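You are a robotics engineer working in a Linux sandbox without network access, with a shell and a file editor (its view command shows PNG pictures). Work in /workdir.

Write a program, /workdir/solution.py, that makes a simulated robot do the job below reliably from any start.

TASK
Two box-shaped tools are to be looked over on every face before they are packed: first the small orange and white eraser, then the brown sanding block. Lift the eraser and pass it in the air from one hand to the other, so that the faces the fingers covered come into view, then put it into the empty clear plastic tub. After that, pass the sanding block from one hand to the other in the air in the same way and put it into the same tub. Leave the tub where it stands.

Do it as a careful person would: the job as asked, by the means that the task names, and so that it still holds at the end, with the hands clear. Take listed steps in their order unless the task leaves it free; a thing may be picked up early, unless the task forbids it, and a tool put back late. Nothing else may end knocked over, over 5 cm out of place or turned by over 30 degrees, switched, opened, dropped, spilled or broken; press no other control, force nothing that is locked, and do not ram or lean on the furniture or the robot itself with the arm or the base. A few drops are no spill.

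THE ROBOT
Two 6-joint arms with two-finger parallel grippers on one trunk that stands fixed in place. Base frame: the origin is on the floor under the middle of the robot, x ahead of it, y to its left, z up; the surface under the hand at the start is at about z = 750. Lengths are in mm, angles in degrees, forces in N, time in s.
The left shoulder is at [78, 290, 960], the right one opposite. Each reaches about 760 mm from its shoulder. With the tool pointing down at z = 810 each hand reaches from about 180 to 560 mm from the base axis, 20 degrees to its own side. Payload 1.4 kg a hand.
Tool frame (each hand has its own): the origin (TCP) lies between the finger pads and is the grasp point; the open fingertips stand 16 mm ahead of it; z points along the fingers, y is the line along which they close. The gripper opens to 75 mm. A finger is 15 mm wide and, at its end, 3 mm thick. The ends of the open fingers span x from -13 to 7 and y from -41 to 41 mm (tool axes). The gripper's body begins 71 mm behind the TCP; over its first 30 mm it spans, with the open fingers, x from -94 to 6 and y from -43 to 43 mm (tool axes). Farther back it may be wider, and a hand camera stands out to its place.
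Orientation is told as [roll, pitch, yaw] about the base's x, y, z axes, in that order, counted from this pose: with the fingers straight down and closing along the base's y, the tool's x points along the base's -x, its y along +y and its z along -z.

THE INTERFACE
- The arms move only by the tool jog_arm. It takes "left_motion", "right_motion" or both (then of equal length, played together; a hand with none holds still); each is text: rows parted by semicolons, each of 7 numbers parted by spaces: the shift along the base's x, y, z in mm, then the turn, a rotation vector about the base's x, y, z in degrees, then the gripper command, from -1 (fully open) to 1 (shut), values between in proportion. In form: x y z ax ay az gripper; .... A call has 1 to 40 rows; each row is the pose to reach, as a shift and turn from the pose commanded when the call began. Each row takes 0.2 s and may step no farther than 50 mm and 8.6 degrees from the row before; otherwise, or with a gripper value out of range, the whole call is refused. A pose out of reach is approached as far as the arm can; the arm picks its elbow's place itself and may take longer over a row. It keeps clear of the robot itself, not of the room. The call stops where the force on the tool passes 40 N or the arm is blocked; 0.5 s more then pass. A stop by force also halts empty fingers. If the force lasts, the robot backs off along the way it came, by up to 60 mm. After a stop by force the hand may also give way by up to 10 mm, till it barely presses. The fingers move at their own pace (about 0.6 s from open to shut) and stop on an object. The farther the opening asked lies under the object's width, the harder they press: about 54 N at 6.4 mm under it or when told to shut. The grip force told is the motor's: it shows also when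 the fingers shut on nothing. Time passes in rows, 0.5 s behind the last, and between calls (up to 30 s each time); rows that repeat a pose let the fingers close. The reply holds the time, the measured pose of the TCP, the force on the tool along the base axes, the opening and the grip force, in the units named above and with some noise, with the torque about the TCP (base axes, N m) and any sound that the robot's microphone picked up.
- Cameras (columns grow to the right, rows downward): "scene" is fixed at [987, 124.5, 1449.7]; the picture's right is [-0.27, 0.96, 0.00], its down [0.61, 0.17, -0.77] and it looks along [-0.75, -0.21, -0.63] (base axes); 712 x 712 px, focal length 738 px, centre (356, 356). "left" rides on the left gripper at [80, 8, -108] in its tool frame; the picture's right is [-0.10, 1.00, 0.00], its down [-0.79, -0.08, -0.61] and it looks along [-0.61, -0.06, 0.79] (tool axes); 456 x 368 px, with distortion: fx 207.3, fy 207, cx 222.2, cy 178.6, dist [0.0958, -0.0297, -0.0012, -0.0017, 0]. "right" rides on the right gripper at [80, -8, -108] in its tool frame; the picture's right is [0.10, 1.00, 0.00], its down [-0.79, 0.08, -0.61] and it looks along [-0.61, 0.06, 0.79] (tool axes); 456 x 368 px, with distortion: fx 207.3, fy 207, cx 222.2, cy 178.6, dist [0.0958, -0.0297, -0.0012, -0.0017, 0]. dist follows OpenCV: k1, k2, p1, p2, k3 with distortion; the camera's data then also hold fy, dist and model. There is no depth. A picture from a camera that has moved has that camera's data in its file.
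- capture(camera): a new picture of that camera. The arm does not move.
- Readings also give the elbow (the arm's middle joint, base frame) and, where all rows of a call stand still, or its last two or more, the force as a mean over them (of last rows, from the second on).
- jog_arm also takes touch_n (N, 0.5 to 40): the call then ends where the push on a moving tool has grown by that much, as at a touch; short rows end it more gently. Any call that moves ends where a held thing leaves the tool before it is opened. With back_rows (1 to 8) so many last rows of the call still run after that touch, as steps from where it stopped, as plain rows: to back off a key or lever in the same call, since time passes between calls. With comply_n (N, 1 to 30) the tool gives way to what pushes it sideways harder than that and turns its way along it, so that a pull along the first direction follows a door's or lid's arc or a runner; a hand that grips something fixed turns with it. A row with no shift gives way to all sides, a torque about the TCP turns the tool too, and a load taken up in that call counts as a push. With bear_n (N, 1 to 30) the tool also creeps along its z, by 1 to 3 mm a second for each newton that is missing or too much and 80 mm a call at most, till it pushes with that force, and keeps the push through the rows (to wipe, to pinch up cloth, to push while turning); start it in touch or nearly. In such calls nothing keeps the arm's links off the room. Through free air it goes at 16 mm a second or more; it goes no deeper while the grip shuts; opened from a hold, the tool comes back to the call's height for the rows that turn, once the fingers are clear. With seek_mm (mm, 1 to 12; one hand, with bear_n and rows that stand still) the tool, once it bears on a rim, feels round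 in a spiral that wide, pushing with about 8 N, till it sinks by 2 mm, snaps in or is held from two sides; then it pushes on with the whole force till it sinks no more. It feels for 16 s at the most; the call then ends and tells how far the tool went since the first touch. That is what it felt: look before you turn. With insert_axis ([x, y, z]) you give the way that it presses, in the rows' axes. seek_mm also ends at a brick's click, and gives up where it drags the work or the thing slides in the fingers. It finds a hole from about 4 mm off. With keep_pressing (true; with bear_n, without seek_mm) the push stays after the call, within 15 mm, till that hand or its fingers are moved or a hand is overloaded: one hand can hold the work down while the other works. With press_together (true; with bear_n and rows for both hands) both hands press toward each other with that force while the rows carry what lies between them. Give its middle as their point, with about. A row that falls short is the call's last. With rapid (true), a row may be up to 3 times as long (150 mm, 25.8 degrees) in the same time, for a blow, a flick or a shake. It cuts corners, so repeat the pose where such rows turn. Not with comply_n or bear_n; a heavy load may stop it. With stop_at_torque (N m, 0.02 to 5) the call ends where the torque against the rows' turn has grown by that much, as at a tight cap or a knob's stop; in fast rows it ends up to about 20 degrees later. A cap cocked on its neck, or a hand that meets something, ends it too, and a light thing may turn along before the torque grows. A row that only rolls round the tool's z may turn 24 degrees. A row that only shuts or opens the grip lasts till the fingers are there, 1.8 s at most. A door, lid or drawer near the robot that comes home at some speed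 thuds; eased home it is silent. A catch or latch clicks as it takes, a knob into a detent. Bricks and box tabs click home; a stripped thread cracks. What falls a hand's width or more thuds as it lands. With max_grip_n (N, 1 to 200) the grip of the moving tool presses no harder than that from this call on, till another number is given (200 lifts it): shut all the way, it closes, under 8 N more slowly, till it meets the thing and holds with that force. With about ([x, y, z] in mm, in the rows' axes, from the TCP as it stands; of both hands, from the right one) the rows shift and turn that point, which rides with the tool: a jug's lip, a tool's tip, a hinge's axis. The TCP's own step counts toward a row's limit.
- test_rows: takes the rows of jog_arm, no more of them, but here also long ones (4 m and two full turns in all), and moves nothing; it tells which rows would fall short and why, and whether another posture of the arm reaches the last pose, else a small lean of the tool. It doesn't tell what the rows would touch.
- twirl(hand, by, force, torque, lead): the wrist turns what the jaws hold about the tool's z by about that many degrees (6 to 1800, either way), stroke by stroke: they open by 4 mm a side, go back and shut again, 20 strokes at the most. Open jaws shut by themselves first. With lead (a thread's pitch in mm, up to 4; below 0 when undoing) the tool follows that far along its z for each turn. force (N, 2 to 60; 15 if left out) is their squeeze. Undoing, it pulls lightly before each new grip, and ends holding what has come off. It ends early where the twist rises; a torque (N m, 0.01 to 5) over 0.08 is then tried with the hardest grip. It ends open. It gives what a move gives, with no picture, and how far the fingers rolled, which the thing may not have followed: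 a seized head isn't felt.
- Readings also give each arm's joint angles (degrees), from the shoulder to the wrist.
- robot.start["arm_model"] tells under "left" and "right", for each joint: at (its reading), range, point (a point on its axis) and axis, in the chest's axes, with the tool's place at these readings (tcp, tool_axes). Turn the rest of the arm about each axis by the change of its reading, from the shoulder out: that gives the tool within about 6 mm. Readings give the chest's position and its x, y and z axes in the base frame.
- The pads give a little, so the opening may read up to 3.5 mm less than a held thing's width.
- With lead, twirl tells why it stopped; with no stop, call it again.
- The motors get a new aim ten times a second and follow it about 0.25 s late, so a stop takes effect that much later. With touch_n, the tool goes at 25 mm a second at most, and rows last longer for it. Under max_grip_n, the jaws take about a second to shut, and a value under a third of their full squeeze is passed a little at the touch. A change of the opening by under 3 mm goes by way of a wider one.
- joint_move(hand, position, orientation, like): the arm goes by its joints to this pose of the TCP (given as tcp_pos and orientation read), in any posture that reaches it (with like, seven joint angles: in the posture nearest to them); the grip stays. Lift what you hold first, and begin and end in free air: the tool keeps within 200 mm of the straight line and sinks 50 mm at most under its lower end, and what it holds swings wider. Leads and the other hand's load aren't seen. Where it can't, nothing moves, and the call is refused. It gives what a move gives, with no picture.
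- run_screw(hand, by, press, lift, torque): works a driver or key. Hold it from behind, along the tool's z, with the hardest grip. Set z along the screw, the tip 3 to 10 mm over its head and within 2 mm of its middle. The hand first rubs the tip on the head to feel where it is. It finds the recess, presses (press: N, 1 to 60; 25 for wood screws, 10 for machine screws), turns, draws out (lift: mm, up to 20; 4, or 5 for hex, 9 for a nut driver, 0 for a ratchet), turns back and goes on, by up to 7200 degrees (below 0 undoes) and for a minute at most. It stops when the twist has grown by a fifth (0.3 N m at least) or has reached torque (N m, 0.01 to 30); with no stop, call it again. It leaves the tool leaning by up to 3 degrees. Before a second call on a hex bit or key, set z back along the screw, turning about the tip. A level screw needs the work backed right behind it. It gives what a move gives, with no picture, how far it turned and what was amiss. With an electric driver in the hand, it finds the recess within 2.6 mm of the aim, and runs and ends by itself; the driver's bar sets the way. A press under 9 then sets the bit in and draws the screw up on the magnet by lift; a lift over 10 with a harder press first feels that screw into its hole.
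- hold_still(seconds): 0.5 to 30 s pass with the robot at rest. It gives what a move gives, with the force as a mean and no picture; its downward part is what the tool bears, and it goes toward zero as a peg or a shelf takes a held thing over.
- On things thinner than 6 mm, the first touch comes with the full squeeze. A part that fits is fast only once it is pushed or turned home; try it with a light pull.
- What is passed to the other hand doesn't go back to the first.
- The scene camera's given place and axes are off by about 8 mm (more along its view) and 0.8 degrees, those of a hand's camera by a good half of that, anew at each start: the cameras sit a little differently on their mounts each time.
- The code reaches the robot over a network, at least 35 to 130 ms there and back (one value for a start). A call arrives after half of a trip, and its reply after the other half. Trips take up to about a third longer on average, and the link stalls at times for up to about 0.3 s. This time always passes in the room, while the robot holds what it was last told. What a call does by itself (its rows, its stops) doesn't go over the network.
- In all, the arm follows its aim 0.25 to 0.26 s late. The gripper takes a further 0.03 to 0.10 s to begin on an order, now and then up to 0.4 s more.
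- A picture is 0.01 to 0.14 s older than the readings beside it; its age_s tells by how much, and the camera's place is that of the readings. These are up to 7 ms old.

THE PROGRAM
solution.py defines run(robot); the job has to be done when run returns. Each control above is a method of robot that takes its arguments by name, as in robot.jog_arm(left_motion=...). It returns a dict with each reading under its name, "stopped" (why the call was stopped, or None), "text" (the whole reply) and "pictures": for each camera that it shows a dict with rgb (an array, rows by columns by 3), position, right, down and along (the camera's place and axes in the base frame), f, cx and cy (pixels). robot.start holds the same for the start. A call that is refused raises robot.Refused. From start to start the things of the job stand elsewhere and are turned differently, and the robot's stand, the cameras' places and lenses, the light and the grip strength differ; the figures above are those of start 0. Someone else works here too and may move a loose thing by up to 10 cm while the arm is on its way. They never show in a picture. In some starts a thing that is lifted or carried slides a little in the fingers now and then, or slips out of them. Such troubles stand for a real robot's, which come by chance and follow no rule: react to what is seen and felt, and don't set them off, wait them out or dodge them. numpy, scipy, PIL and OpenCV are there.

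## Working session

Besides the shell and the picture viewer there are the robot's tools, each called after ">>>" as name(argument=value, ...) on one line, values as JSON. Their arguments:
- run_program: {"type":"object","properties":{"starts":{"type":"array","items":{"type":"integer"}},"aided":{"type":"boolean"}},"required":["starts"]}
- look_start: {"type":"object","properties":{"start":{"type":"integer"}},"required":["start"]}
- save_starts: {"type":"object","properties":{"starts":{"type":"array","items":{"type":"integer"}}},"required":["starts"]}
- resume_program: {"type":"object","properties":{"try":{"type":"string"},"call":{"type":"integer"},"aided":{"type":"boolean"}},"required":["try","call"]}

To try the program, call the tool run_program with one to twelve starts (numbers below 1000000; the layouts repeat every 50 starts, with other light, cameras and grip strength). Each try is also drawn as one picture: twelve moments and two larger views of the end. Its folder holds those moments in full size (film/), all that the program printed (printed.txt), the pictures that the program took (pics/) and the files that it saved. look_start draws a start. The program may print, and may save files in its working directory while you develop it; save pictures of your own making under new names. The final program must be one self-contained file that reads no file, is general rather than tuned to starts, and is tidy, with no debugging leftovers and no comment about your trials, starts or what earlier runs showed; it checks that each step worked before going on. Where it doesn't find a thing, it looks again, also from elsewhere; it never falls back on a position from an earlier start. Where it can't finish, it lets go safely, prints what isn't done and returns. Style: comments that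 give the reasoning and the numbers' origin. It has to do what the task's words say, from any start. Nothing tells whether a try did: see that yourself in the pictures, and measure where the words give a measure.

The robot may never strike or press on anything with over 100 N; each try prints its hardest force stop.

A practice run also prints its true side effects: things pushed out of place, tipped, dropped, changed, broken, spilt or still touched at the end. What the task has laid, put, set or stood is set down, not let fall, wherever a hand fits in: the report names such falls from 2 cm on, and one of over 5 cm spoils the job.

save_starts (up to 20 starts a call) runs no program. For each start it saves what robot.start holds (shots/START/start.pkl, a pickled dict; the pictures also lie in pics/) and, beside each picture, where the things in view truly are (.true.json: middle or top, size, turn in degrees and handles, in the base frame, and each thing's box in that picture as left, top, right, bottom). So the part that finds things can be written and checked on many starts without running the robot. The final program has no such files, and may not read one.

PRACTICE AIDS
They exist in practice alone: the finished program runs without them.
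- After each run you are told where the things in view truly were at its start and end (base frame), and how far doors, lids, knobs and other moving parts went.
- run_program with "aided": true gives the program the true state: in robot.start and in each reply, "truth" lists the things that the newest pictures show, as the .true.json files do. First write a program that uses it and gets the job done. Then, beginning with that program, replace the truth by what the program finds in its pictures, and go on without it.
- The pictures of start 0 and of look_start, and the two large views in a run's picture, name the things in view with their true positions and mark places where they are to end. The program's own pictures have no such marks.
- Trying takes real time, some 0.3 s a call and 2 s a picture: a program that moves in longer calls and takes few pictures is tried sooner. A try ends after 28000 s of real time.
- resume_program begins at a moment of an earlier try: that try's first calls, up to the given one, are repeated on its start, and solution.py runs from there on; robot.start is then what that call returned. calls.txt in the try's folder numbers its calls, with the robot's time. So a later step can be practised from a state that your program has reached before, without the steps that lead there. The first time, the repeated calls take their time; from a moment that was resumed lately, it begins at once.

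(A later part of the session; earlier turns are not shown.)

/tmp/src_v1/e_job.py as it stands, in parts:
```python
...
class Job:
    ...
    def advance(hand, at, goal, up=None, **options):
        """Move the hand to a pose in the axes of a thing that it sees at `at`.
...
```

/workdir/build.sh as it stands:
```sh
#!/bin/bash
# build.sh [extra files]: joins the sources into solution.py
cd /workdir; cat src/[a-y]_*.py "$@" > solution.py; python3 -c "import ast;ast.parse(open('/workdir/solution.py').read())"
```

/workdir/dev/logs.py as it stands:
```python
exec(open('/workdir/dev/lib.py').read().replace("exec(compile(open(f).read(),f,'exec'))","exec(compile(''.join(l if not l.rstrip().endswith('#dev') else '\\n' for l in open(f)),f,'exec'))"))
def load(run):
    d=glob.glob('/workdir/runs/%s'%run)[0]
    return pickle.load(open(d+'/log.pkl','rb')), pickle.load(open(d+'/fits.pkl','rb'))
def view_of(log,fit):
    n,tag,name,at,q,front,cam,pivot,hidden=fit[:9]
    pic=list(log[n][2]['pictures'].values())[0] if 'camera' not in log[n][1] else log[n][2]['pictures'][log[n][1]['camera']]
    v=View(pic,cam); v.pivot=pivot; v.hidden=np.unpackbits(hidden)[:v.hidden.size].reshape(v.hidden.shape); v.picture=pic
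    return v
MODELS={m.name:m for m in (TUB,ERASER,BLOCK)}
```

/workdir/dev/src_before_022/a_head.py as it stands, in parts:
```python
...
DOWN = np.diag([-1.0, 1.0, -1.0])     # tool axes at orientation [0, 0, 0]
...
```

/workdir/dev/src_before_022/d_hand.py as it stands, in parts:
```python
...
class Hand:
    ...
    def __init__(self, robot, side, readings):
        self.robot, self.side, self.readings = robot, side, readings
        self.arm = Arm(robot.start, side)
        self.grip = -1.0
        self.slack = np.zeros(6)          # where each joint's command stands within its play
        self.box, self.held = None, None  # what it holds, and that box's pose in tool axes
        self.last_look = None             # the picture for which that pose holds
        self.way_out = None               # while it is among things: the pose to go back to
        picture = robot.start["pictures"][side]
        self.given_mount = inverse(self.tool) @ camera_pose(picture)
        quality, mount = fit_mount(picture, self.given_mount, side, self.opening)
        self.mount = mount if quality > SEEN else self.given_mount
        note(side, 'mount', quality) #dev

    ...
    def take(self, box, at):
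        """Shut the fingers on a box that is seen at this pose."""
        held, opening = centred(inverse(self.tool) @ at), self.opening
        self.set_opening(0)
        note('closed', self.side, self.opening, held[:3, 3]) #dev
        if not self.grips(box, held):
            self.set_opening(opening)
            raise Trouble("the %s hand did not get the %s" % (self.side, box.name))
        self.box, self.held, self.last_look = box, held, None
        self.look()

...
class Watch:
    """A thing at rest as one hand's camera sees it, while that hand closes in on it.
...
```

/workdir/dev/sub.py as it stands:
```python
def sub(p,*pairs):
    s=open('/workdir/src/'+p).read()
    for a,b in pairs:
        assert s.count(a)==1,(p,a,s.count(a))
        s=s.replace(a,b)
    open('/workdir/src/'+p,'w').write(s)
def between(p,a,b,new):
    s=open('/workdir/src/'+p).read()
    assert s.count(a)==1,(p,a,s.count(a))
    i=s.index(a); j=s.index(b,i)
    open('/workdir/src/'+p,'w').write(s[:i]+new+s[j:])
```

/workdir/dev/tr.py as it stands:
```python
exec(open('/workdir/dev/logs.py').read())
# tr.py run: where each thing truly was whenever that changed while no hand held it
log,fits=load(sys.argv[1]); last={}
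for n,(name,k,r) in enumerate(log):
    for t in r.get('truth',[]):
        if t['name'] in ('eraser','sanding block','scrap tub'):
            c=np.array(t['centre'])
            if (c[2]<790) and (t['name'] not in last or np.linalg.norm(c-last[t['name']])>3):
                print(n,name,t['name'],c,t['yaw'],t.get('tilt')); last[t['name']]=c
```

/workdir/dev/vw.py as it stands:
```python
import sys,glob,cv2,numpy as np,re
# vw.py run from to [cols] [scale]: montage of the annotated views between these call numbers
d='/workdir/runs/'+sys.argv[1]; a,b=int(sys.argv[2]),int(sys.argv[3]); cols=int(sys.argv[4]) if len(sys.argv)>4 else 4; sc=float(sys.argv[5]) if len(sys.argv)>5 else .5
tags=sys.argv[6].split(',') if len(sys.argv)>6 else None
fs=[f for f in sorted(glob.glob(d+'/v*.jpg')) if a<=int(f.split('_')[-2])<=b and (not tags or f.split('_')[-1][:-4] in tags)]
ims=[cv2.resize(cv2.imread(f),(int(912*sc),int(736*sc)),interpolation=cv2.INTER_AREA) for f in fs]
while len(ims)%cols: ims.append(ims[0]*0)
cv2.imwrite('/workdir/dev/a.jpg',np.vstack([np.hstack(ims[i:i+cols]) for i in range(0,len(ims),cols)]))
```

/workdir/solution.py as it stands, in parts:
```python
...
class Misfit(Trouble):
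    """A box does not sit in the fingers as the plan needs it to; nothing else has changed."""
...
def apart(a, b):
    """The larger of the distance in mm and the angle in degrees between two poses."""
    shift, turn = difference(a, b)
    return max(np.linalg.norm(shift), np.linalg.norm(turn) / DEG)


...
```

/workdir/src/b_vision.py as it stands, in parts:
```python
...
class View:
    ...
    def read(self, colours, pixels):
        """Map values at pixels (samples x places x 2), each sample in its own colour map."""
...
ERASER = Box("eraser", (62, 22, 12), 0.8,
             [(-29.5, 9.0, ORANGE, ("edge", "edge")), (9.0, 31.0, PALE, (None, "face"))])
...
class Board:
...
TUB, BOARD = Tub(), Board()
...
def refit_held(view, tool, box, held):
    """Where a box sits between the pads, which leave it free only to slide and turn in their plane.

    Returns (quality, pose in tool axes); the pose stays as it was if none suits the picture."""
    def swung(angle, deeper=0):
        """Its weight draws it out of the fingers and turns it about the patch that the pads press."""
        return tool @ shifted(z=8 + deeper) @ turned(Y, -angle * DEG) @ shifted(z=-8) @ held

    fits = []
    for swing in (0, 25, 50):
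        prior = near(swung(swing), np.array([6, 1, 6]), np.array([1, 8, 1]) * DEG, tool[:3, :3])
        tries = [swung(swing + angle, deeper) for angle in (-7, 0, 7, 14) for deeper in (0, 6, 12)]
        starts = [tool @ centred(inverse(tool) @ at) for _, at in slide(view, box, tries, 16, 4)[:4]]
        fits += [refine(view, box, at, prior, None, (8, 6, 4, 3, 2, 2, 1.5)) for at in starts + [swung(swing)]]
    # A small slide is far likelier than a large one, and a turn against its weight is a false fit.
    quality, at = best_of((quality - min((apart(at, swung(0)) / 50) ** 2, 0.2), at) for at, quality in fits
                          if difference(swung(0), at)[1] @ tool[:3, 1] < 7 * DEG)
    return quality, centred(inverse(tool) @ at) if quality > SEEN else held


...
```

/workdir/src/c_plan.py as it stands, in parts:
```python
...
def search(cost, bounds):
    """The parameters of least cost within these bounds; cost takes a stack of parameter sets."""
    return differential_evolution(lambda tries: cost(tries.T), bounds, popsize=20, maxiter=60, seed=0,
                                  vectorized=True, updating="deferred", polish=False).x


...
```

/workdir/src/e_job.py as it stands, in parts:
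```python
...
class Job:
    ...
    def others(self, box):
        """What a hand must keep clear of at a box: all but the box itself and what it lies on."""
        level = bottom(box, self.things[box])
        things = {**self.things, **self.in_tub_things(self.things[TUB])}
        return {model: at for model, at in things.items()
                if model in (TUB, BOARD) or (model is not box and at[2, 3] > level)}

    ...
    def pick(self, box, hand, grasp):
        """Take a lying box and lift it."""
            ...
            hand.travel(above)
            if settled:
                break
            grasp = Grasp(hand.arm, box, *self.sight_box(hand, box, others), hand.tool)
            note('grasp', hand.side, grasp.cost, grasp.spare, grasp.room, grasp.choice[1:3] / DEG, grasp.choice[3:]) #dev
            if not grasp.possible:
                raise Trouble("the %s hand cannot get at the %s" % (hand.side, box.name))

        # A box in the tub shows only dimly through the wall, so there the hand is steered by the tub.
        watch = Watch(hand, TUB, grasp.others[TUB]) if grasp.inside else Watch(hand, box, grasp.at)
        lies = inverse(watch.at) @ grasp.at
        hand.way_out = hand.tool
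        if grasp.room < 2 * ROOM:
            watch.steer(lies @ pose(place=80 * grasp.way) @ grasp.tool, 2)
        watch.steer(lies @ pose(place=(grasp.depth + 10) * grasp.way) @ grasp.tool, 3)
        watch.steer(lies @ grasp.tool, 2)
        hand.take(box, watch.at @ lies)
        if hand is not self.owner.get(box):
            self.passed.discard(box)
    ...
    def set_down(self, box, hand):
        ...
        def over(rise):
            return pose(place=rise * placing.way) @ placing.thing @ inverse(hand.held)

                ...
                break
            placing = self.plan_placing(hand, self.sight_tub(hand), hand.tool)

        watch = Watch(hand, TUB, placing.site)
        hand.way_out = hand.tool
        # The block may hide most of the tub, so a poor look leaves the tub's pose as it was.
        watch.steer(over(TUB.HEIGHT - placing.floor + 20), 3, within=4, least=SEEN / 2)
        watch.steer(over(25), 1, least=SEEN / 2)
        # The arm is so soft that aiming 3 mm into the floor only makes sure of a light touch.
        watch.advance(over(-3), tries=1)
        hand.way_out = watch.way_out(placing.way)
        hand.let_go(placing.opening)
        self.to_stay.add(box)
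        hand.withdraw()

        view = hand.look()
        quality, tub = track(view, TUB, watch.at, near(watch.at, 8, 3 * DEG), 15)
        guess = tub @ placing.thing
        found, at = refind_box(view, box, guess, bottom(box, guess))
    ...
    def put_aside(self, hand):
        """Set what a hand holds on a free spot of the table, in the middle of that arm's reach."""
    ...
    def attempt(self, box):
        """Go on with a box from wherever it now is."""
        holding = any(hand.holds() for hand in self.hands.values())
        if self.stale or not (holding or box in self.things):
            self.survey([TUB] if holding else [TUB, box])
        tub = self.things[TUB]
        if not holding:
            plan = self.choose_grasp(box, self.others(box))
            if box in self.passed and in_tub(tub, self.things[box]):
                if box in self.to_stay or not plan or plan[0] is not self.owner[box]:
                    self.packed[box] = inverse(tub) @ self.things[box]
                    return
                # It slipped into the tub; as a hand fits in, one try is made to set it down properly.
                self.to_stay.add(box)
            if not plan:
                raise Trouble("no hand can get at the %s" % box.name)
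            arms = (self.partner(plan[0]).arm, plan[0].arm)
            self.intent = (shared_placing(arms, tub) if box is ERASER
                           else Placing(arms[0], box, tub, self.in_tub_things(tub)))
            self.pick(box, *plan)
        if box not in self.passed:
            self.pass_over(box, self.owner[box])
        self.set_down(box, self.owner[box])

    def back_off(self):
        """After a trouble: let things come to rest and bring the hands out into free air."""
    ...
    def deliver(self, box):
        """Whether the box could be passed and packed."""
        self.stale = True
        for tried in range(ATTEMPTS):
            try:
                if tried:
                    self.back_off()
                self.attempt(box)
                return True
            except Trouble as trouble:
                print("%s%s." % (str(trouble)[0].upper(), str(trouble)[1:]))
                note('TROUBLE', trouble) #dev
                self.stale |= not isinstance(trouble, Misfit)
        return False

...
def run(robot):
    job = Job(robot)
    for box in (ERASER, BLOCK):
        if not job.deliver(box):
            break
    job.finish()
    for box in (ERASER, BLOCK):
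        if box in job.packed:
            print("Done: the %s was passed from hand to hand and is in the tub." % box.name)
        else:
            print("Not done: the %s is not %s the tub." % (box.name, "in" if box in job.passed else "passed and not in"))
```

```bash
cd /workdir; cat > dev/ed.py <<'EOF'
exec(open('/workdir/dev/sub.py').read())
sub('b_vision.py',('min((apart(at, swung(0)) / 50) ** 2, 0.2)','min((apart(at, swung(0)) / 30) ** 2, 0.2)'))
sub('d_hand.py',
 ('''        self.last_look = None             # the picture for which that pose holds
''','''        self.last_look = None             # the picture for which that pose holds
        self.failures = 0                 # steps that have failed since it took that box
'''),
 ('self.box, self.held, self.last_look = box, held, None','self.box, self.held, self.last_look, self.failures = box, held, None, 0'))
sub('e_job.py',
 ('''        # A box in the tub shows only dimly through the wall, so there the hand is steered by the tub.
        watch = Watch(hand, TUB, grasp.others[TUB]) if grasp.inside else Watch(hand, box, grasp.at)
''','''        # An eraser in the tub shows only dimly through the wall, so the hand is then steered by the tub.
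        by_tub = box is ERASER and grasp.inside
        watch = Watch(hand, TUB, grasp.others[TUB]) if by_tub else Watch(hand, box, grasp.at)
'''),
 ('''            self.pick(box, *plan)
''','''            self.pick(box, *plan)
        if self.owner[box].failures >= 2:
            # The box may sit otherwise than it seems to, or hide too much from the hand's camera.
            self.put_aside(self.owner[box])
            raise Misfit("the %s was set aside to be taken anew" % box.name)
'''),
 ('''                self.stale |= not isinstance(trouble, Misfit)
''','''                if not isinstance(trouble, Misfit):
                    self.stale = True
                    for hand in self.hands.values():
                        hand.failures += 1
'''),
 ('''            print("Not done: the %s is not %s the tub." % (box.name, "in" if box in job.passed else "passed and not in"))''',
  '''            lack_of = "was passed but is not seen in the tub" if box in job.passed else "is neither passed nor packed"
            print("Not done: the %s %s." % (box.name, lack_of))'''))
sub('e_job.py',('''        if box in job.packed:
            print("Done: the %s was passed from hand to hand and is in the tub." % box.name)
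        else:
            lack_of = "was passed but is not seen in the tub" if box in job.passed else "is neither passed nor packed"
            print("Not done: the %s %s." % (box.name, lack_of))''','''        if box in job.packed:
            print("Done: the %s was passed from hand to hand and is in the tub." % box.name)
        elif box in job.passed:
            print("Not done: the %s was passed from hand to hand but is not seen in the tub." % box.name)
        else:
            print("Not done: the %s is neither passed nor packed." % box.name)'''))
EOF
python dev/ed.py; ./build.sh dev/spy.py; python -c "import ast;ast.parse(open('solution.py').read())"; grep -h "did not get to where" -B4 runs/022_start{76,82}/notes.txt | cut -c1-200; grep -v '    go\|  steer\|travel off\|board\|survey\|neartub' runs/022_start63/notes.txt | cut -c1-150 | sed -n 9,40p; python dev/tr.py 022_start63 | sed -n 4,12p
```

```text
[35]   steer [-0.5 -1.   0.3] [ 0.2 -0.3  0. ]
[36] closed right 21.30 [15.4 -0.  15.9]
[37] lift [ 0.  -0.2  0. ] 11.16 5.79
[40] right travel off [  9.7  25.  -14.8] [-0. -0.  0.] margin -21.67
[41] TROUBLE the right hand did not get to where it was sent
--
[43]     go 4.52 1.88
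[45] closed left 10.80 [21.7 -0.   1.4]
[49] right travel off [ 3.6  1.5 -3.6] [-0. -0.  0.] margin 11.34
[51] left travel off [ 18.3 -15.3  19.4] [ 0. -0. -0.] margin -21.85
[53] TROUBLE the left hand did not get to where it was sent
[17] closed right 21.20 [20.2 -0.   8.9]
[18] lift [0. 0. 0.] 105.71 105.71
[22] TROUBLE forced slip
[26] grasps [('left', np.float64(59.7), 43, 12), ('right', np.float64(54.7), 48, 12)]
[29] hover 0.83 [13.9 11.1 -0.3] [-11.9 -91.7  -2.7]
[29] grasp right 156.54 40.93 5.51 [-21.7  10.3] [ 0.8 27.3]
[34] watch tub 0.90 [-0.1 -1.7  0.2] [-0.1  0.7  0.2]
[38] watch tub 0.85 [ 0.3 -0.5  0.7] [ 0.3 -0.7 -0.1]
[40] watch tub 0.87 [-0.7  0.6 -0.6] [0.2 0.2 0. ]
[42] watch tub 0.85 [ 1.  -1.1 -0.6] [ 0.  -0.7 -0.5]
[43] closed right 0.10 [-2.1  0.  16. ]
[44] TROUBLE the right hand did not get the eraser
[48] grasps [('left', np.float64(55.0), 15, 11), ('right', np.float64(12.0), 14, 11)]
[51] hover 0.85 [12.5 14.7 -3.1] [-15.  -87.4   2.8]
[51] grasp right 28.99 14.50 10.11 [-19.6  -6.8] [1. 0.]
[56] watch tub 0.98 [-0.8 -0.6  2.2] [-0.   0.5  0.1]
[59] watch tub 0.94 [ 1.8 -2.  -2.1] [ 0.3 -0.2 -0.2]
[65] watch tub 0.97 [-2.7 -0.8  0.9] [-1.4  0.7  0.5]
[68] watch tub 0.97 [-0.2  0.4 -0.1] [ 0.5  0.1 -0.1]
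[70] watch tub 0.98 [-0.  -0.8 -0.2] [ 0.3  0.1 -0.1]
[71] closed right 21.30 [21.7 -0.   6.4]
[72] lift [0. 0. 0.] 11.44 11.44
[73] TROUBLE the right hand was stopped: stopped in row 10 (right hand): the held thing left the tool; the commanded pose is now the measured one
[78] grasps [('left', np.float64(11.9), 20, 11), ('right', np.float64(3.9), 26, 12)]
[81] hover 0.92 [14.5 14.8 -4.5] [ 4.3 -2.2 -1. ]
[81] grasp right 4.09 24.30 12.78 [-12.1   5.1] [1. 0.]
[84] watch tub 1.00 [-1.2 -1.2  2.2] [-0.8  0.6  0. ]
[88] watch tub 0.99 [ 0.9 -1.   0.3] [ 0.  -0.1 -0.2]
[92] watch tub 1.00 [-1.8 -2.6 -0.5] [-0.8  1.   0.2]
[94] watch tub 1.00 [-0.1  0.9  0.3] [ 0.6 -0.3  0.2]
[95] closed right 10.60 [18.6  0.   7.7]
[96] lift [0. 0. 0.] 22.52 22.52
21 jog_arm eraser [504. -13. 760.] -98.0 0
35 jog_arm eraser [451.   7. 760.] -97.0 0
73 jog_arm eraser [462.   9. 765.] -91.0 90
128 jog_arm eraser [433.  41. 787.] -68.0 169
129 jog_arm eraser [429.  40. 781.] -68.0 168
130 jog_arm eraser [430.  40. 787.] -68.0 169
132 jog_arm eraser [434.  36. 764.] -67.0 168
133 jog_arm eraser [434.  35. 760.] -67.0 180
183 jog_arm sanding block [454.   1. 780.] 106.0 175
```

>>> run_program(starts=[66,50,51,52,53,54,55,56,57,58,59,60], aided=true)

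```text
start 66: the program ran to its end; ended at 232 s after 124 calls; force stops 0; side effects: none; picture: runs/023_start66/film.png
truly, at the start (base frame, mm): eraser middle [393.0, -196.0, 756.0], turned -152.0 degrees; scrap tub middle [397.0, 38.0, 785.0], turned 71.0 degrees; sanding block middle [410.0, 342.0, 765.0], turned 167.0 degrees; foam offcut middle [678.0, 183.0, 789.0], turned 3.0 degrees; foam offcut middle [679.0, 301.0, 819.0], turned 96.0 degrees
truly, at the end (base frame, mm): eraser middle [431.0, 52.0, 765.0], turned -110.0 degrees; scrap tub middle [397.0, 38.0, 785.0], turned 71.0 degrees; sanding block middle [383.0, 41.0, 785.0], turned 70.0 degrees; wooden box lid middle [700.0, -476.0, 819.0], turned to -0.0 degrees (shut 0.0, open 100.0); foam offcut middle [679.0, 301.0, 819.0], turned 96.0 degrees; foam offcut middle [692.0, 367.0, 786.0], turned 65.0 degrees
truly, parts that move: wooden box lid turns from 0 (shut) to 100 (open) degrees: -0 at the start, -0 to -0 on the way, -0 at the end
The sanding block has shifted in the left hand.
Done: the eraser was passed from hand to hand and is in the tub.
Done: the sanding block was passed from hand to hand and is in the tub.

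start 50: the program ran to its end; ended at 255 s after 134 calls; force stops 0; side effects: none; picture: runs/023_start50/film.png
truly, at the start (base frame, mm): eraser middle [514.0, -190.0, 756.0], turned -60.0 degrees; scrap tub middle [394.0, 1.0, 785.0], turned -64.0 degrees; sanding block middle [443.0, 223.0, 765.0], turned -13.0 degrees
truly, at the end (base frame, mm): eraser middle [352.0, 19.0, 765.0], turned -63.0 degrees; scrap tub middle [394.0, 1.0, 785.0], turned -64.0 degrees; sanding block middle [402.0, 0.0, 785.0], turned 115.0 degrees; wooden box lid middle [700.0, -476.0, 819.0], turned to -0.0 degrees (shut 0.0, open 100.0)
truly, parts that move: wooden box lid turns from 0 (shut) to 100 (open) degrees: -0 at the start, -0 to -0 on the way, -0 at the end
The sanding block is not where the left hand last saw it.
Done: the eraser was passed from hand to hand and is in the tub.
Done: the sanding block was passed from hand to hand and is in the tub.

start 51: the program ran to its end; ended at 306 s after 158 calls; force stops 0; side effects: none; picture: runs/023_start51/film.png
truly, at the start (base frame, mm): eraser middle [403.0, -166.0, 756.0], turned 142.0 degrees; scrap tub middle [426.0, 9.0, 785.0], turned 178.0 degrees; sanding block middle [411.0, 276.0, 765.0], turned -1.0 degrees; foam offcut middle [679.0, 251.0, 819.0], turned 96.0 degrees
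truly, at the end (base frame, mm): eraser middle [401.0, -17.0, 765.0], turned -2.0 degrees; scrap tub middle [426.0, 9.0, 785.0], turned 178.0 degrees; sanding block middle [434.0, 16.0, 785.0], turned 176.0 degrees; wooden box lid middle [700.0, -526.0, 819.0], turned to -0.0 degrees (shut 0.0, open 100.0)
truly, parts that move: wooden box lid turns from 0 (shut) to 100 (open) degrees: -0 at the start, -0 to -0 on the way, -0 at the end
The eraser is not where the right hand last saw it.
The right hand was stopped: stopped in row 7 (right hand): the held thing left the tool; the commanded pose is now the measured one.
The eraser has shifted in the left hand.
Done: the eraser was passed from hand to hand and is in the tub.
Done: the sanding block was passed from hand to hand and is in the tub.

start 52: the program ran to its end; ended at 287 s after 145 calls; force stops 0; side effects: none; picture: runs/023_start52/film.png
truly, at the start (base frame, mm): eraser middle [445.0, -271.0, 756.0], turned 143.0 degrees; scrap tub middle [475.0, -34.0, 785.0], turned 75.0 degrees; sanding block middle [547.0, 263.0, 765.0], turned -150.0 degrees
truly, at the end (base frame, mm): eraser middle [496.0, -62.0, 765.0], turned -107.0 degrees; scrap tub middle [475.0, -34.0, 785.0], turned 75.0 degrees; sanding block middle [463.0, -29.0, 785.0], turned 64.0 degrees
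The right hand was stopped: stopped in row 7 (right hand): the held thing left the tool; the commanded pose is now the measured one.
The eraser has shifted in the left hand.
The sanding block has shifted in the left hand.
Done: the eraser was passed from hand to hand and is in the tub.
Done: the sanding block was passed from hand to hand and is in the tub.

start 53: the program ran to its end; ended at 316 s after 151 calls; force stops 0; side effects: none; picture: runs/023_start53/film.png
truly, at the start (base frame, mm): eraser middle [583.0, -227.0, 756.0], turned 159.0 degrees; scrap tub middle [462.0, -34.0, 785.0], turned -142.0 degrees; sanding block middle [491.0, 292.0, 765.0], turned 85.0 degrees
truly, at the end (base frame, mm): eraser middle [454.0, -76.0, 765.0], turned 40.0 degrees; scrap tub middle [462.0, -34.0, 785.0], turned -142.0 degrees; sanding block middle [456.0, -27.0, 785.0], turned 28.0 degrees
truly, parts that move: wooden box lid turns from 0 (shut) to 100 (open) degrees: -0 at the start, -0 to -0 on the way, -0 at the end
The eraser is not where the right hand last saw it.
The right hand cannot reach where it should go.
Done: the eraser was passed from hand to hand and is in the tub.
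Done: the sanding block was passed from hand to hand and is in the tub.

start 54: the program ran to its end; ended at 253 s after 148 calls; force stops 0; side effects: none; picture: runs/023_start54/film.png
truly, at the start (base frame, mm): eraser middle [466.0, -195.0, 756.0], turned -94.0 degrees; scrap tub middle [566.0, -18.0, 785.0], turned 2.0 degrees; sanding block middle [457.0, 200.0, 765.0], turned 117.0 degrees
truly, at the end (base frame, mm): eraser middle [534.0, -43.0, 765.0], turned 6.0 degrees; scrap tub middle [566.0, -18.0, 785.0], turned 2.0 degrees; sanding block middle [563.0, -6.0, 785.0], turned 2.0 degrees
truly, parts that move: wooden box lid turns from 0 (shut) to 100 (open) degrees: -0 at the start, -0 to -0 on the way, -0 at the end
The sanding block has shifted in the left hand.
Done: the eraser was passed from hand to hand and is in the tub.
Done: the sanding block was passed from hand to hand and is in the tub.

start 55: the program ran to its end; ended at 201 s after 100 calls; force stops 0; side effects: none; picture: runs/023_start55/film.png
truly, at the start (base frame, mm): eraser middle [460.0, -291.0, 756.0], turned 122.0 degrees; scrap tub middle [490.0, -33.0, 785.0], turned 12.0 degrees; sanding block middle [507.0, 150.0, 765.0], turned 78.0 degrees
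truly, at the end (base frame, mm): eraser middle [476.0, -66.0, 765.0], turned 12.0 degrees; scrap tub middle [490.0, -33.0, 785.0], turned 12.0 degrees; sanding block middle [491.0, -17.0, 785.0], turned -171.0 degrees; pot of red poster paint middle [450.0, 660.0, 771.0], turned 90.0 degrees; pot of green poster paint middle [450.0, 750.0, 771.0], turned 90.0 degrees; flat paint brush middle [525.0, 740.0, 755.0], turned 92.0 degrees
truly, parts that move: wooden box lid turns from 0 (shut) to 100 (open) degrees: -0 at the start, -0 to -0 on the way, -0 at the end
Done: the eraser was passed from hand to hand and is in the tub.
Done: the sanding block was passed from hand to hand and is in the tub.

start 56: the program ran to its end; ended at 270 s after 136 calls; force stops 0; side effects: none; picture: runs/023_start56/film.png
truly, at the start (base frame, mm): eraser middle [547.0, -214.0, 756.0], turned 44.0 degrees; scrap tub middle [449.0, -70.0, 785.0], turned 96.0 degrees; sanding block middle [377.0, 220.0, 765.0], turned -14.0 degrees
truly, at the end (base frame, mm): eraser middle [485.0, -31.0, 765.0], turned 94.0 degrees; scrap tub middle [449.0, -70.0, 785.0], turned 96.0 degrees; sanding block middle [445.0, -70.0, 785.0], turned -85.0 degrees; pot of red poster paint middle [350.0, 710.0, 771.0], turned 90.0 degrees; unpainted foam flower head middle [520.0, 711.0, 759.0], turned 104.0 degrees; pot of green poster paint middle [350.0, 800.0, 771.0], turned 90.0 degrees; wooden box lid middle [700.0, -526.0, 819.0], turned to -0.0 degrees (shut 0.0, open 100.0); flat paint brush middle [425.0, 790.0, 755.0], turned 92.0 degrees
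truly, parts that move: wooden box lid turns from 0 (shut) to 100 (open) degrees: -0 at the start, -0 to -0 on the way, -0 at the end
The eraser is not where the right hand last saw it.
Done: the eraser was passed from hand to hand and is in the tub.
Done: the sanding block was passed from hand to hand and is in the tub.

start 57: the program ran to its end; ended at 252 s after 141 calls; force stops 0; side effects: none; picture: runs/023_start57/film.png
truly, at the start (base frame, mm): eraser middle [477.0, -78.0, 756.0], turned 2.0 degrees; scrap tub middle [490.0, 84.0, 785.0], turned 64.0 degrees; sanding block middle [408.0, 300.0, 765.0], turned 132.0 degrees
truly, at the end (base frame, mm): eraser middle [515.0, 66.0, 765.0], turned 46.0 degrees; scrap tub middle [490.0, 84.0, 785.0], turned 64.0 degrees; sanding block middle [479.0, 89.0, 785.0], turned 49.0 degrees
truly, parts that move: wooden box lid turns from 0 (shut) to 100 (open) degrees: -0 at the start, -0 to -0 on the way, -0 at the end
The eraser has shifted in the left hand.
Done: the eraser was passed from hand to hand and is in the tub.
Done: the sanding block was passed from hand to hand and is in the tub.

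start 58: the program ran to its end; ended at 225 s after 113 calls; force stops 0; side effects: none; picture: runs/023_start58/film.png
truly, at the start (base frame, mm): eraser middle [533.0, -241.0, 756.0], turned 108.0 degrees; scrap tub middle [400.0, -4.0, 785.0], turned -100.0 degrees; sanding block middle [525.0, 216.0, 765.0], turned 150.0 degrees
truly, at the end (base frame, mm): eraser middle [424.0, -30.0, 765.0], turned 78.0 degrees; scrap tub middle [400.0, -4.0, 785.0], turned -100.0 degrees; sanding block middle [384.0, 5.0, 785.0], turned 79.0 degrees
truly, parts that move: wooden box lid turns from 0 (shut) to 100 (open) degrees: -0 at the start, -0 to -0 on the way, -0 at the end
Done: the eraser was passed from hand to hand and is in the tub.
Done: the sanding block was passed from hand to hand and is in the tub.

start 59: the program ran to its end; ended at 241 s after 129 calls; force stops 0; side effects: none; picture: runs/023_start59/film.png
truly, at the start (base frame, mm): eraser middle [421.0, -198.0, 756.0], turned 145.0 degrees; scrap tub middle [409.0, -2.0, 785.0], turned -117.0 degrees; sanding block middle [523.0, 329.0, 765.0], turned 144.0 degrees
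truly, at the end (base frame, mm): eraser middle [445.0, 18.0, 765.0], turned -118.0 degrees; scrap tub middle [409.0, -2.0, 785.0], turned -117.0 degrees; sanding block middle [391.0, -9.0, 785.0], turned 60.0 degrees
truly, parts that move: wooden box lid turns from 0 (shut) to 100 (open) degrees: -0 at the start, -0 to -0 on the way, -0 at the end
Done: the eraser was passed from hand to hand and is in the tub.
Done: the sanding block was passed from hand to hand and is in the tub.

start 60: the program ran to its end; ended at 290 s after 159 calls; force stops 0; side effects: none; picture: runs/023_start60/film.png
truly, at the start (base frame, mm): eraser middle [460.0, -233.0, 756.0], turned -178.0 degrees; scrap tub middle [547.0, -27.0, 785.0], turned -110.0 degrees; sanding block middle [523.0, 321.0, 765.0], turned -12.0 degrees
truly, at the end (base frame, mm): eraser middle [566.0, -57.0, 765.0], turned -120.0 degrees; scrap tub middle [547.0, -27.0, 785.0], turned -110.0 degrees; sanding block middle [535.0, -20.0, 785.0], turned -119.0 degrees
truly, parts that move: wooden box lid turns from 0 (shut) to 100 (open) degrees: -0 at the start, -0 to -0 on the way, -0 at the end
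The left hand was stopped: stopped in row 7 (left hand): the held thing left the tool; the commanded pose is now the measured one.
The sanding block has shifted in the left hand.
The sanding block has shifted in the right hand.
Done: the eraser was passed from hand to hand and is in the tub.
Done: the sanding block was passed from hand to hand and is in the tub.
```

```bash
cd /workdir; for s in 51 52 60; do grep -B5 "held thing left" runs/023_start$s/notes.txt | cut -c1-140; done; cat dev/slips.py | head -30; python dev/slips.py 2>&1 | tail -22; grep -h "\] lift" runs/023*/notes.txt | awk '{print $3,$4,$5}' | sort | uniq -c; python dev/audit.py '023*'; grep -B6 "cannot reach" runs/023_start53/notes.txt | cut -c1-170
```

```text
[34]     go 2.40 2.87
[35] watch eraser 1.00 [0.1 0.3 0.4] [1.  0.2 0.1]
[35]   steer [-0.8  0.9 -2.3] [1.  0.3 0.1]
[36] closed right 21.40 [21.   0.   9.3]
[37] lift [0. 0. 0.] 17.88 17.88
[38] TROUBLE the right hand was stopped: stopped in row 7 (right hand): the held thing left the tool; the commanded pose is now the measured
[17]     go 2.55 2.04
[18] watch eraser 1.00 [ 0.  -0.1 -0.2] [0.5 1.8 0.1]
[18]   steer [-0.6  0.9 -2.6] [0.6 2.  0.2]
[19] closed right 21.00 [19.5  0.  10.7]
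[20] lift [0. 0. 0.] 101.84 101.84
[21] TROUBLE the right hand was stopped: stopped in row 7 (right hand): the held thing left the tool; the commanded pose is now the measured
[80]     go 3.25 1.66
[81] watch sanding block 0.90 [-0.4  2.2 -0.4] [ 0.  -0.   0.2]
[81]   steer [0.6 1.3 0.4] [ 0.  -0.1  0.1]
[82] closed left 61.10 [26.3  0.  -0.1]
[83] lift [0. 0. 0.] 92.02 92.02
[84] TROUBLE the left hand was stopped: stopped in row 7 (left hand): the held thing left the tool; the commanded pose is now the measured o
exec(open('/workdir/dev/logs.py').read())
np.set_printoptions(precision=0,suppress=True,linewidth=200)
for run in sorted(sum((glob.glob('/workdir/runs/'+a) for a in sys.argv[1:]),[])):
    try: log,fits=load(run.split('/')[-1])
    except Exception: continue
    shut={}; T={}
    for n,(name,k,r) in enumerate(log):
        T.update({t['name']:t for t in r.get('truth',[])})
        for s in SIDE:
            m=k.get(s+'_motion')
            if not m: continue
            g=float(m.split(';')[-1].split()[-1])
            if g==1 and s not in shut: shut[s]=(r['t'],np.array(r[s+'_tcp_pos']),r[s+'_opening'])
            if g!=1: shut.pop(s,None)
            if r.get('stopped') and 'left the tool' in r['stopped'] and s in shut:
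                t0,p0,op=shut[s]; b='eraser' if op<25 else 'sanding block'
                later=[t for _,_,rr in log[n+2:n+8] for t in rr.get('truth',[]) if t['name']==b]
                print(run[-11:],n,s,b[:6],'op %.0f'%op,'after %.1f s'%(r['t']-t0),'from',p0,'at',np.array(r[s+'_tcp_pos']),'lands',(later[-1]['centre'],later[-1].get('tilt')) if later else None,'tub',T['scrap tub']['centre'][:2])
     27 [0. 0. 0.]
023_start50 tub 0 F 17@22 stalls 1 | 24 re shut mv9 | 42 le shut mv0 | 44 rs open mv0 | 56 le DOWN foot2 tilt99 mv4 | 90 ls shut mv1 | 108 rs shut mv1 | 110 ls open mv2 | 130 rs DOWN foot0 tilt95 mv3
023_start51 tub 0 F 12@139 stalls 0 | 36 re shut mv7 | 40 re DOWN foot-4 tilt0 mv0 | 62 re shut mv4 | 80 le shut mv1 | 82 rs open mv0 | 103 le DOWN foot2 tilt100 mv5 | 116 ls shut mv0 | 133 rs shut mv0 | 135 ls open mv0 | 154 rs DOWN foot0 tilt95 mv4
023_start52 tub 0 F 15@78 stalls 0 | 19 re shut mv1 | 23 re DOWN foot-4 tilt0 mv0 | 38 re shut mv5 | 59 le shut mv0 | 61 rs open mv0 | 81 le DOWN foot0 tilt77 mv4 | 104 ls shut mv0 | 125 rs shut mv0 | 127 ls open mv0 | 141 rs DOWN foot0 tilt91 mv5
023_start53 tub 0 F 14@23 stalls 0 | 48 re shut mv1 | 73 le shut mv0 | 75 rs open mv0 | 89 le DOWN foot1 tilt102 mv5 | 107 ls shut mv0 | 127 rs shut mv0 | 129 ls open mv0 | 147 rs DOWN foot2 tilt91 mv8
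023_start54 tub 0 F 13@131 stalls 0 | 36 re shut mv9 | 52 le shut mv2 | 54 rs open mv0 | 70 le DOWN foot2 tilt104 mv8 | 90 ls shut mv1 | 118 rs shut mv1 | 120 ls open mv1 | 144 rs DOWN foot1 tilt98 mv10
023_start55 tub 0 F 14@87 stalls 0 | 13 re shut mv6 | 31 le shut mv0 | 33 rs open mv0 | 44 le DOWN foot0 tilt101 mv4 | 60 ls shut mv1 | 79 rs shut mv1 | 81 ls open mv0 | 96 rs DOWN foot0 tilt95 mv6
023_start56 tub 0 F 14@79 stalls 0 | 36 re shut mv4 | 60 le shut mv1 | 62 rs open mv0 | 83 le DOWN foot12 tilt80 mv23 | 96 ls shut mv0 | 112 rs shut mv0 | 114 ls open mv2 | 132 rs DOWN foot0 tilt89 mv2
023_start57 tub 0 F 15@126 stalls 0 | 25 re shut mv1 | 44 le shut mv0 | 46 rs open mv0 | 68 le DOWN foot5 tilt81 mv9 | 84 ls shut mv0 | 108 rs shut mv0 | 110 ls open mv0 | 137 rs DOWN foot0 tilt87 mv13
023_start58 tub 0 F 13@62 stalls 0 | 16 re shut mv3 | 34 le shut mv1 | 36 rs open mv0 | 50 le DOWN foot0 tilt80 mv4 | 71 ls shut mv1 | 89 rs shut mv0 | 91 ls open mv0 | 109 rs DOWN foot2 tilt91 mv4
023_start59 tub 0 F 12@67 stalls 0 | 16 re shut mv0 | 35 le shut mv0 | 37 rs open mv0 | 51 le DOWN foot0 tilt81 mv2 | 84 ls shut mv1 | 104 rs shut mv0 | 106 ls open mv0 | 125 rs DOWN foot0 tilt91 mv7
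023_start60 tub 0 F 15@50 stalls 1 | 23 re shut mv5 | 44 le shut mv1 | 46 rs open mv0 | 62 le DOWN foot0 tilt65 mv10 | 82 ls shut mv1 | 86 le DOWN foot0 tilt90 mv0 | 105 ls shut mv1 | 126 rs shut mv1 | 128 ls open mv0 | 155 rs DOWN foot0 tilt87 mv10
023_start66 tub 0 F 14@25 stalls 0 | 25 re shut mv9 | 44 le shut mv1 | 46 rs open mv0 | 60 le DOWN foot0 tilt81 mv4 | 76 ls shut mv1 | 95 rs shut mv1 | 97 ls open mv0 | 120 rs DOWN foot0 tilt91 mv4
[24] watch eraser 1.00 [1.1 0.5 0.8] [-0.2  0.3 -0. ]
[24]   steer [2.6 1.3 2.5] [-0.3  0.1 -0.2]
[25]     go 3.78 1.97
[26]     go 61.45 1.01
[27] watch eraser 1.00 [8.1 1.4 1.7] [ 0.3 -0.7 -0.3]
[27]   steer [ 0.7  0.6 -0.8] [ 0.4 -0.6 -0.5]
[27] TROUBLE the right hand cannot reach where it should go
```

```bash
cd /workdir; python dev/slips.py '01[5-9]*' '02*' | cut -c1-200; grep -v 'board\|survey\|neartub' runs/023_start56/notes.txt | cut -c1-150 | awk -F'[][]' '$2>=58 && $2<=86'; python dev/tr.py 023_start56; python dev/vw.py 023_start56 60 86 4 .45
```

```text
017_start10 92 left sandin op 61 after 2.2 s from [549. 316. 772.] at [529. 317. 853.] lands ([514.0, 321.0, 765.0], 0) tub [547.0, -27.0]
018_start30 26 right eraser op 21 after 5.0 s from [ 376. -102.  768.] at [474.  34. 940.] lands ([419.0, -32.0, 756.0], 0) tub [430.0, 88.0]
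019_start14 69 left sandin op 61 after 2.2 s from [511. 167. 771.] at [497. 169. 856.] lands ([475.0, 174.0, 765.0], 0) tub [451.0, -26.0]
019_start19 75 left sandin op 61 after 2.1 s from [456. 333. 773.] at [461. 333. 870.] lands ([453.0, 302.0, 765.0], 0) tub [415.0, -4.0]
020_start39 76 left sandin op 61 after 2.4 s from [442. 269. 769.] at [442. 270. 877.] lands ([434.0, 255.0, 765.0], 0) tub [424.0, 33.0]
021_start71 92 left eraser op 22 after 2.3 s from [588. 103. 772.] at [555.  95. 820.] lands ([559.0, 97.0, 756.0], 0) tub [509.0, 23.0]
021_start71 122 left eraser op 22 after 2.5 s from [564. 106. 770.] at [542. 109. 866.] lands ([571.0, 107.0, 756.0], 180) tub [507.0, 20.0]
021_start71 157 left eraser op 22 after 2.7 s from [586. 102. 771.] at [549. 107. 866.] lands ([563.0, 130.0, 756.0], 0) tub [507.0, 20.0]
022_start63 73 right eraser op 21 after 2.9 s from [451.  30. 776.] at [452. -11. 868.] lands ([462.0, 9.0, 765.0], 90) tub [465.0, 16.0]
023_start51 38 right eraser op 21 after 2.5 s from [ 456. -118.  768.] at [ 439. -118.  859.] lands ([436.0, -118.0, 756.0], 0) tub [426.0, 9.0]
023_start52 21 right eraser op 21 after 2.3 s from [ 457. -284.  766.] at [ 446. -282.  856.] lands ([433.0, -274.0, 756.0], 0) tub [475.0, -34.0]
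023_start60 84 left sandin op 61 after 2.1 s from [549. 317. 773.] at [534. 318. 850.] lands ([524.0, 327.0, 765.0], 0) tub [547.0, -27.0]
[58]     go 2.59 1.67
[60] closed left 10.40 [22.2 -0.   6.6]
[64] right travel off [ -0.4   2.7 -10.1] [0. 0. 0.] margin 9.97
[65] placing 76.12 13.87 10.87 [ 32.9 -27.8] [-180.   -24.3  -15.   -12. ] 0.75 floor 4.00
[66] left travel off [ 0.4 -1.2 -1.5] [ 0. -0. -0.] margin 10.23
[67] load left 0.67 [23.8  0.   9.4] [-0.   1.4 -0. ] op 10.30
[67] tub 0.87 [  2.  -26.8  19.5] [-4.4 -5.7 -1.7] shown 0.80
[67] placing 55.71 14.24 11.29 [ 36.8 -28.3] [178.3  10.6 -10.3 -10.8] 0.70 floor 4.00
[68] left travel off [ 1.4 -1.1 13.8] [-0. -0. -0.] margin 14.59
[69]     go 13.43 7.64
[70]     go 7.64 11.27
[71]     go 11.27 3.50
[72] watch tub 0.88 [-1.7 -0.1  1.5] [-0.9  0.2  0.4]
[72]   steer [ 0.7 -1.3  4.4] [-0.9 -0.1  0.2]
[73]     go 4.63 2.03
[74]     go 2.03 2.85
[75]     go 2.85 3.70
[76] watch tub 0.90 [2.  0.6 1.6] [ 0.1 -0.3  0.1]
[76]   steer [ 0.3 -1.1 -1.2] [-0.  -0.2  0. ]
[77]     go 64.91 1.86
[78] watch tub 0.86 [-9.5  4.5 -4.3] [ 0.4  0.2 -0.5]
[78]   steer [-0.9 -1.9 -2.4] [ 0.7  0.2 -0.5]
[79]     go 3.23 3.44
[80]     go 3.44 5.79
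[81]     go 5.79 5.53
[82]     go 25.95 14.58
[85] after 0.89 0.67 [ 26.2 -42.8   4.4] [ 36.8 -28.3  21.2] 1
[86] left travel off [-3.6 -2.4 -4.5] [-0. -0.  0.] margin 11.37
0 start eraser [ 547. -214.  756.] 44.0 0
0 start scrap tub [449. -70. 785.] 96.0 0
0 start sanding block [377. 220. 765.] -14.0 0
10 jog_arm eraser [ 483. -212.  756.] 50.0 0
36 jog_arm eraser [ 486. -214.  756.] 50.0 1
82 jog_arm eraser [476. -28. 786.] 91.0 80
83 jog_arm eraser [485. -31. 765.] 94.0 90
131 jog_arm sanding block [449. -67. 786.] -86.0 89
133 jog_arm sanding block [445. -70. 785.] -85.0 90
```

View /workdir/dev/a.jpg

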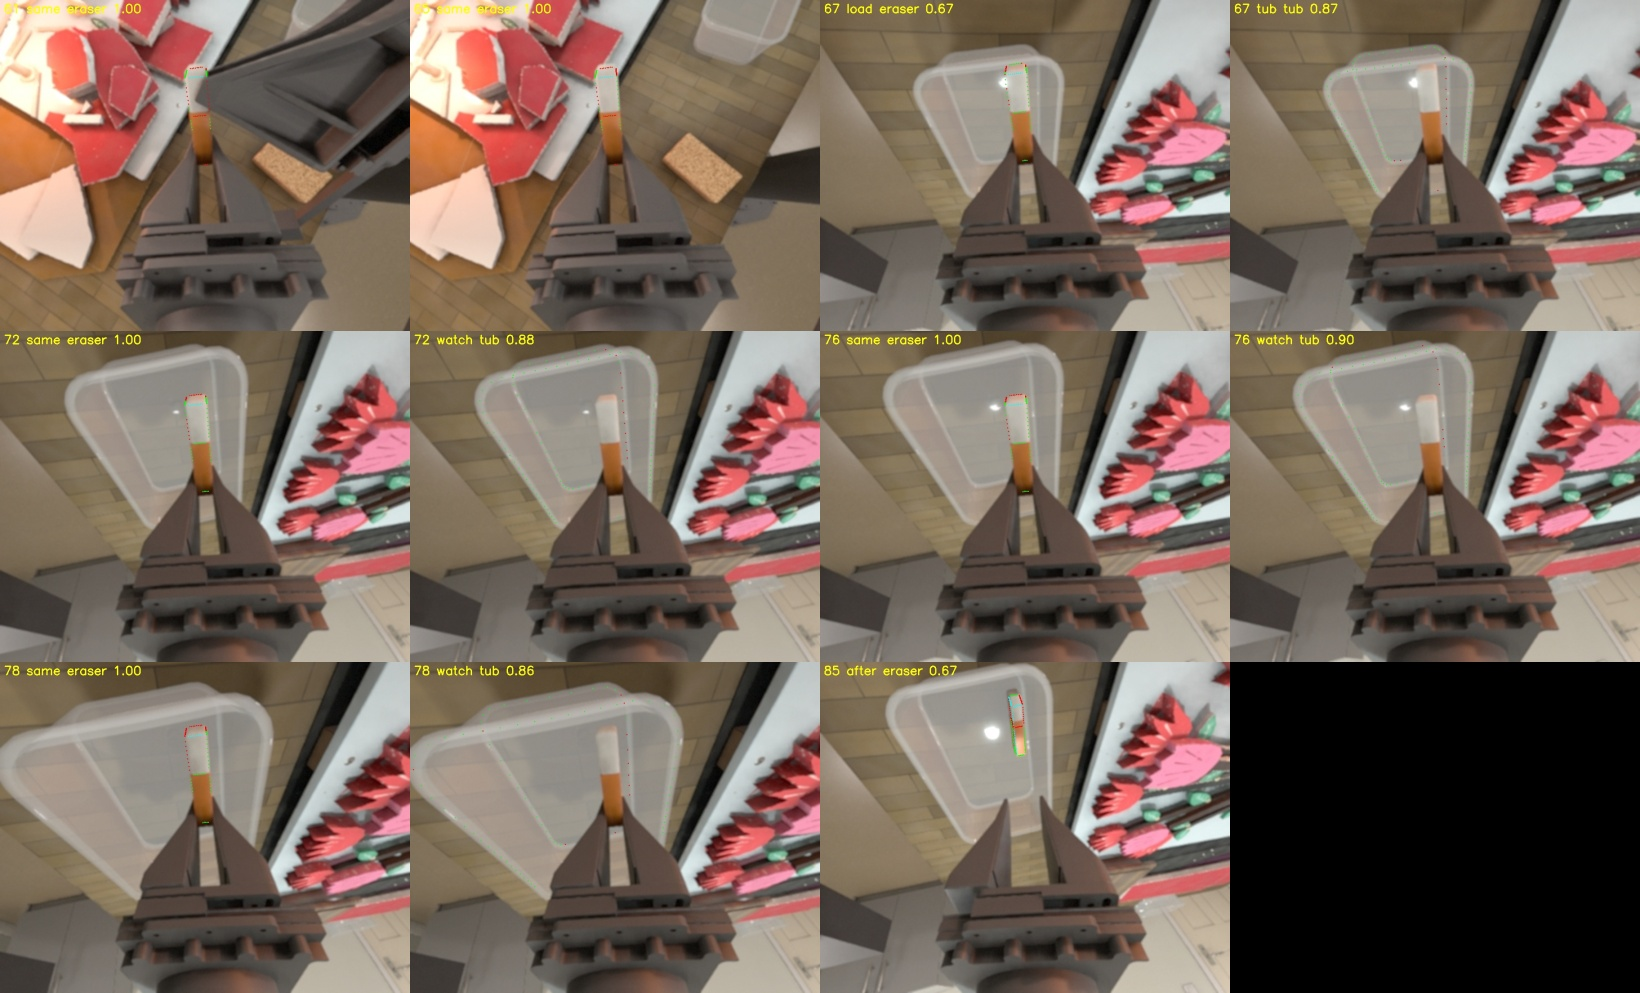

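```bash
cd /workdir; cat > dev/t_rest.py <<'EOF'
import glob,re,subprocess,numpy as np
rows=[]
out=subprocess.run("python dev/audit.py '01[6-9]*'; python dev/audit.py '020*'; python dev/audit.py '023*'",shell=True,capture_output=True,text=True).stdout
for l in out.splitlines():
    run=l.split()[0]
    try: notes=open(glob.glob('runs/*'+run.strip('/'))[0]+'/notes.txt').read()
    except Exception: continue
    for n,who,foot,mv in re.findall(r'\| (\d+) (\w\w) DOWN foot(-?\d+) tilt\d+ mv(\d+)',l):
        m=re.search(r'\[%d\]     go ([\d.]+) ([\d.]+)'%(int(n)-1),notes)
        if m and float(m[1])<40: rows.append((float(m[2]),int(foot),int(mv),run,who))
rows.sort(reverse=True); print(len(rows))
for r in rows[:22]: print(r)
print(sorted(rows,key=lambda r:-r[1])[:12])
EOF
python dev/t_rest.py
```

```text
104
(14.58, 12, 23, '023_start56', 'le')
(14.11, 0, 5, '/018_start7', 'le')
(12.74, 0, 17, '017_start25', 'rs')
(9.69, 0, 6, '020_start33', 'le')
(8.82, 0, 11, '018_start30', 'rs')
(8.73, 0, 5, '020_start27', 'le')
(7.78, 0, 13, '/018_start7', 'rs')
(7.77, 0, 6, '020_start56', 'le')
(7.42, 0, 8, '016_start23', 'rs')
(7.1, 0, 3, '020_start36', 'le')
(7.03, 8, 17, '020_start33', 'rs')
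(6.59, 0, 6, '018_start12', 'rs')
(6.19, 3, 9, '018_start10', 'le')
(5.69, 0, 2, '020_start31', 'le')
(5.66, 0, 2, '019_start24', 'le')
(5.38, 0, 4, '016_start28', 'rs')
(5.33, 0, 2, '020_start39', 'le')
(5.17, 0, 5, '019_start15', 'le')
(5.14, 5, 9, '023_start57', 'le')
(5.11, 0, 6, '019_start18', 'le')
(5.08, 1, 5, '023_start53', 'le')
(5.05, 12, 26, '017_start10', 'rs')
[(14.58, 12, 23, '023_start56', 'le'), (5.05, 12, 26, '017_start10', 'rs'), (7.03, 8, 17, '020_start33', 'rs'), (4.93, 7, 9, '020_start39', 'rs'), (3.8, 6, 9, '020_start29', 'rs'), (2.93, 6, 9, '018_start12', 'le'), (5.14, 5, 9, '023_start57', 'le'), (3.58, 4, 8, '016_start37', 'le'), (2.3, 4, 6, '017_start37', 'rs'), (6.19, 3, 9, '018_start10', 'le'), (3.06, 3, 6, '/016_start3', 'rs'), (2.56, 3, 9, '017_start25', 'le')]
```

```bash
cd /workdir; cat > dev/ed.py <<'EOF'
exec(open('/workdir/dev/sub.py').read())
sub('e_job.py',('''        # The arm is so soft that aiming 3 mm into the floor only makes sure of a light touch.
        watch.advance(over(-3), tries=1)
''','''        # The arm is so soft that aiming 3 mm into the floor only makes sure of a light touch;
        # the hand is sent on a second time only if it is still a good way off.
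        watch.advance(over(-3), within=10, tries=2)
'''))
EOF
python dev/ed.py; ./build.sh dev/spy.py; python -c "import ast;ast.parse(open('solution.py').read())"; df -h /workdir | tail -1; du -sh runs
```

```text
/dev/vda        252G  8.6G   73G  11% /
7.1G	runs
```

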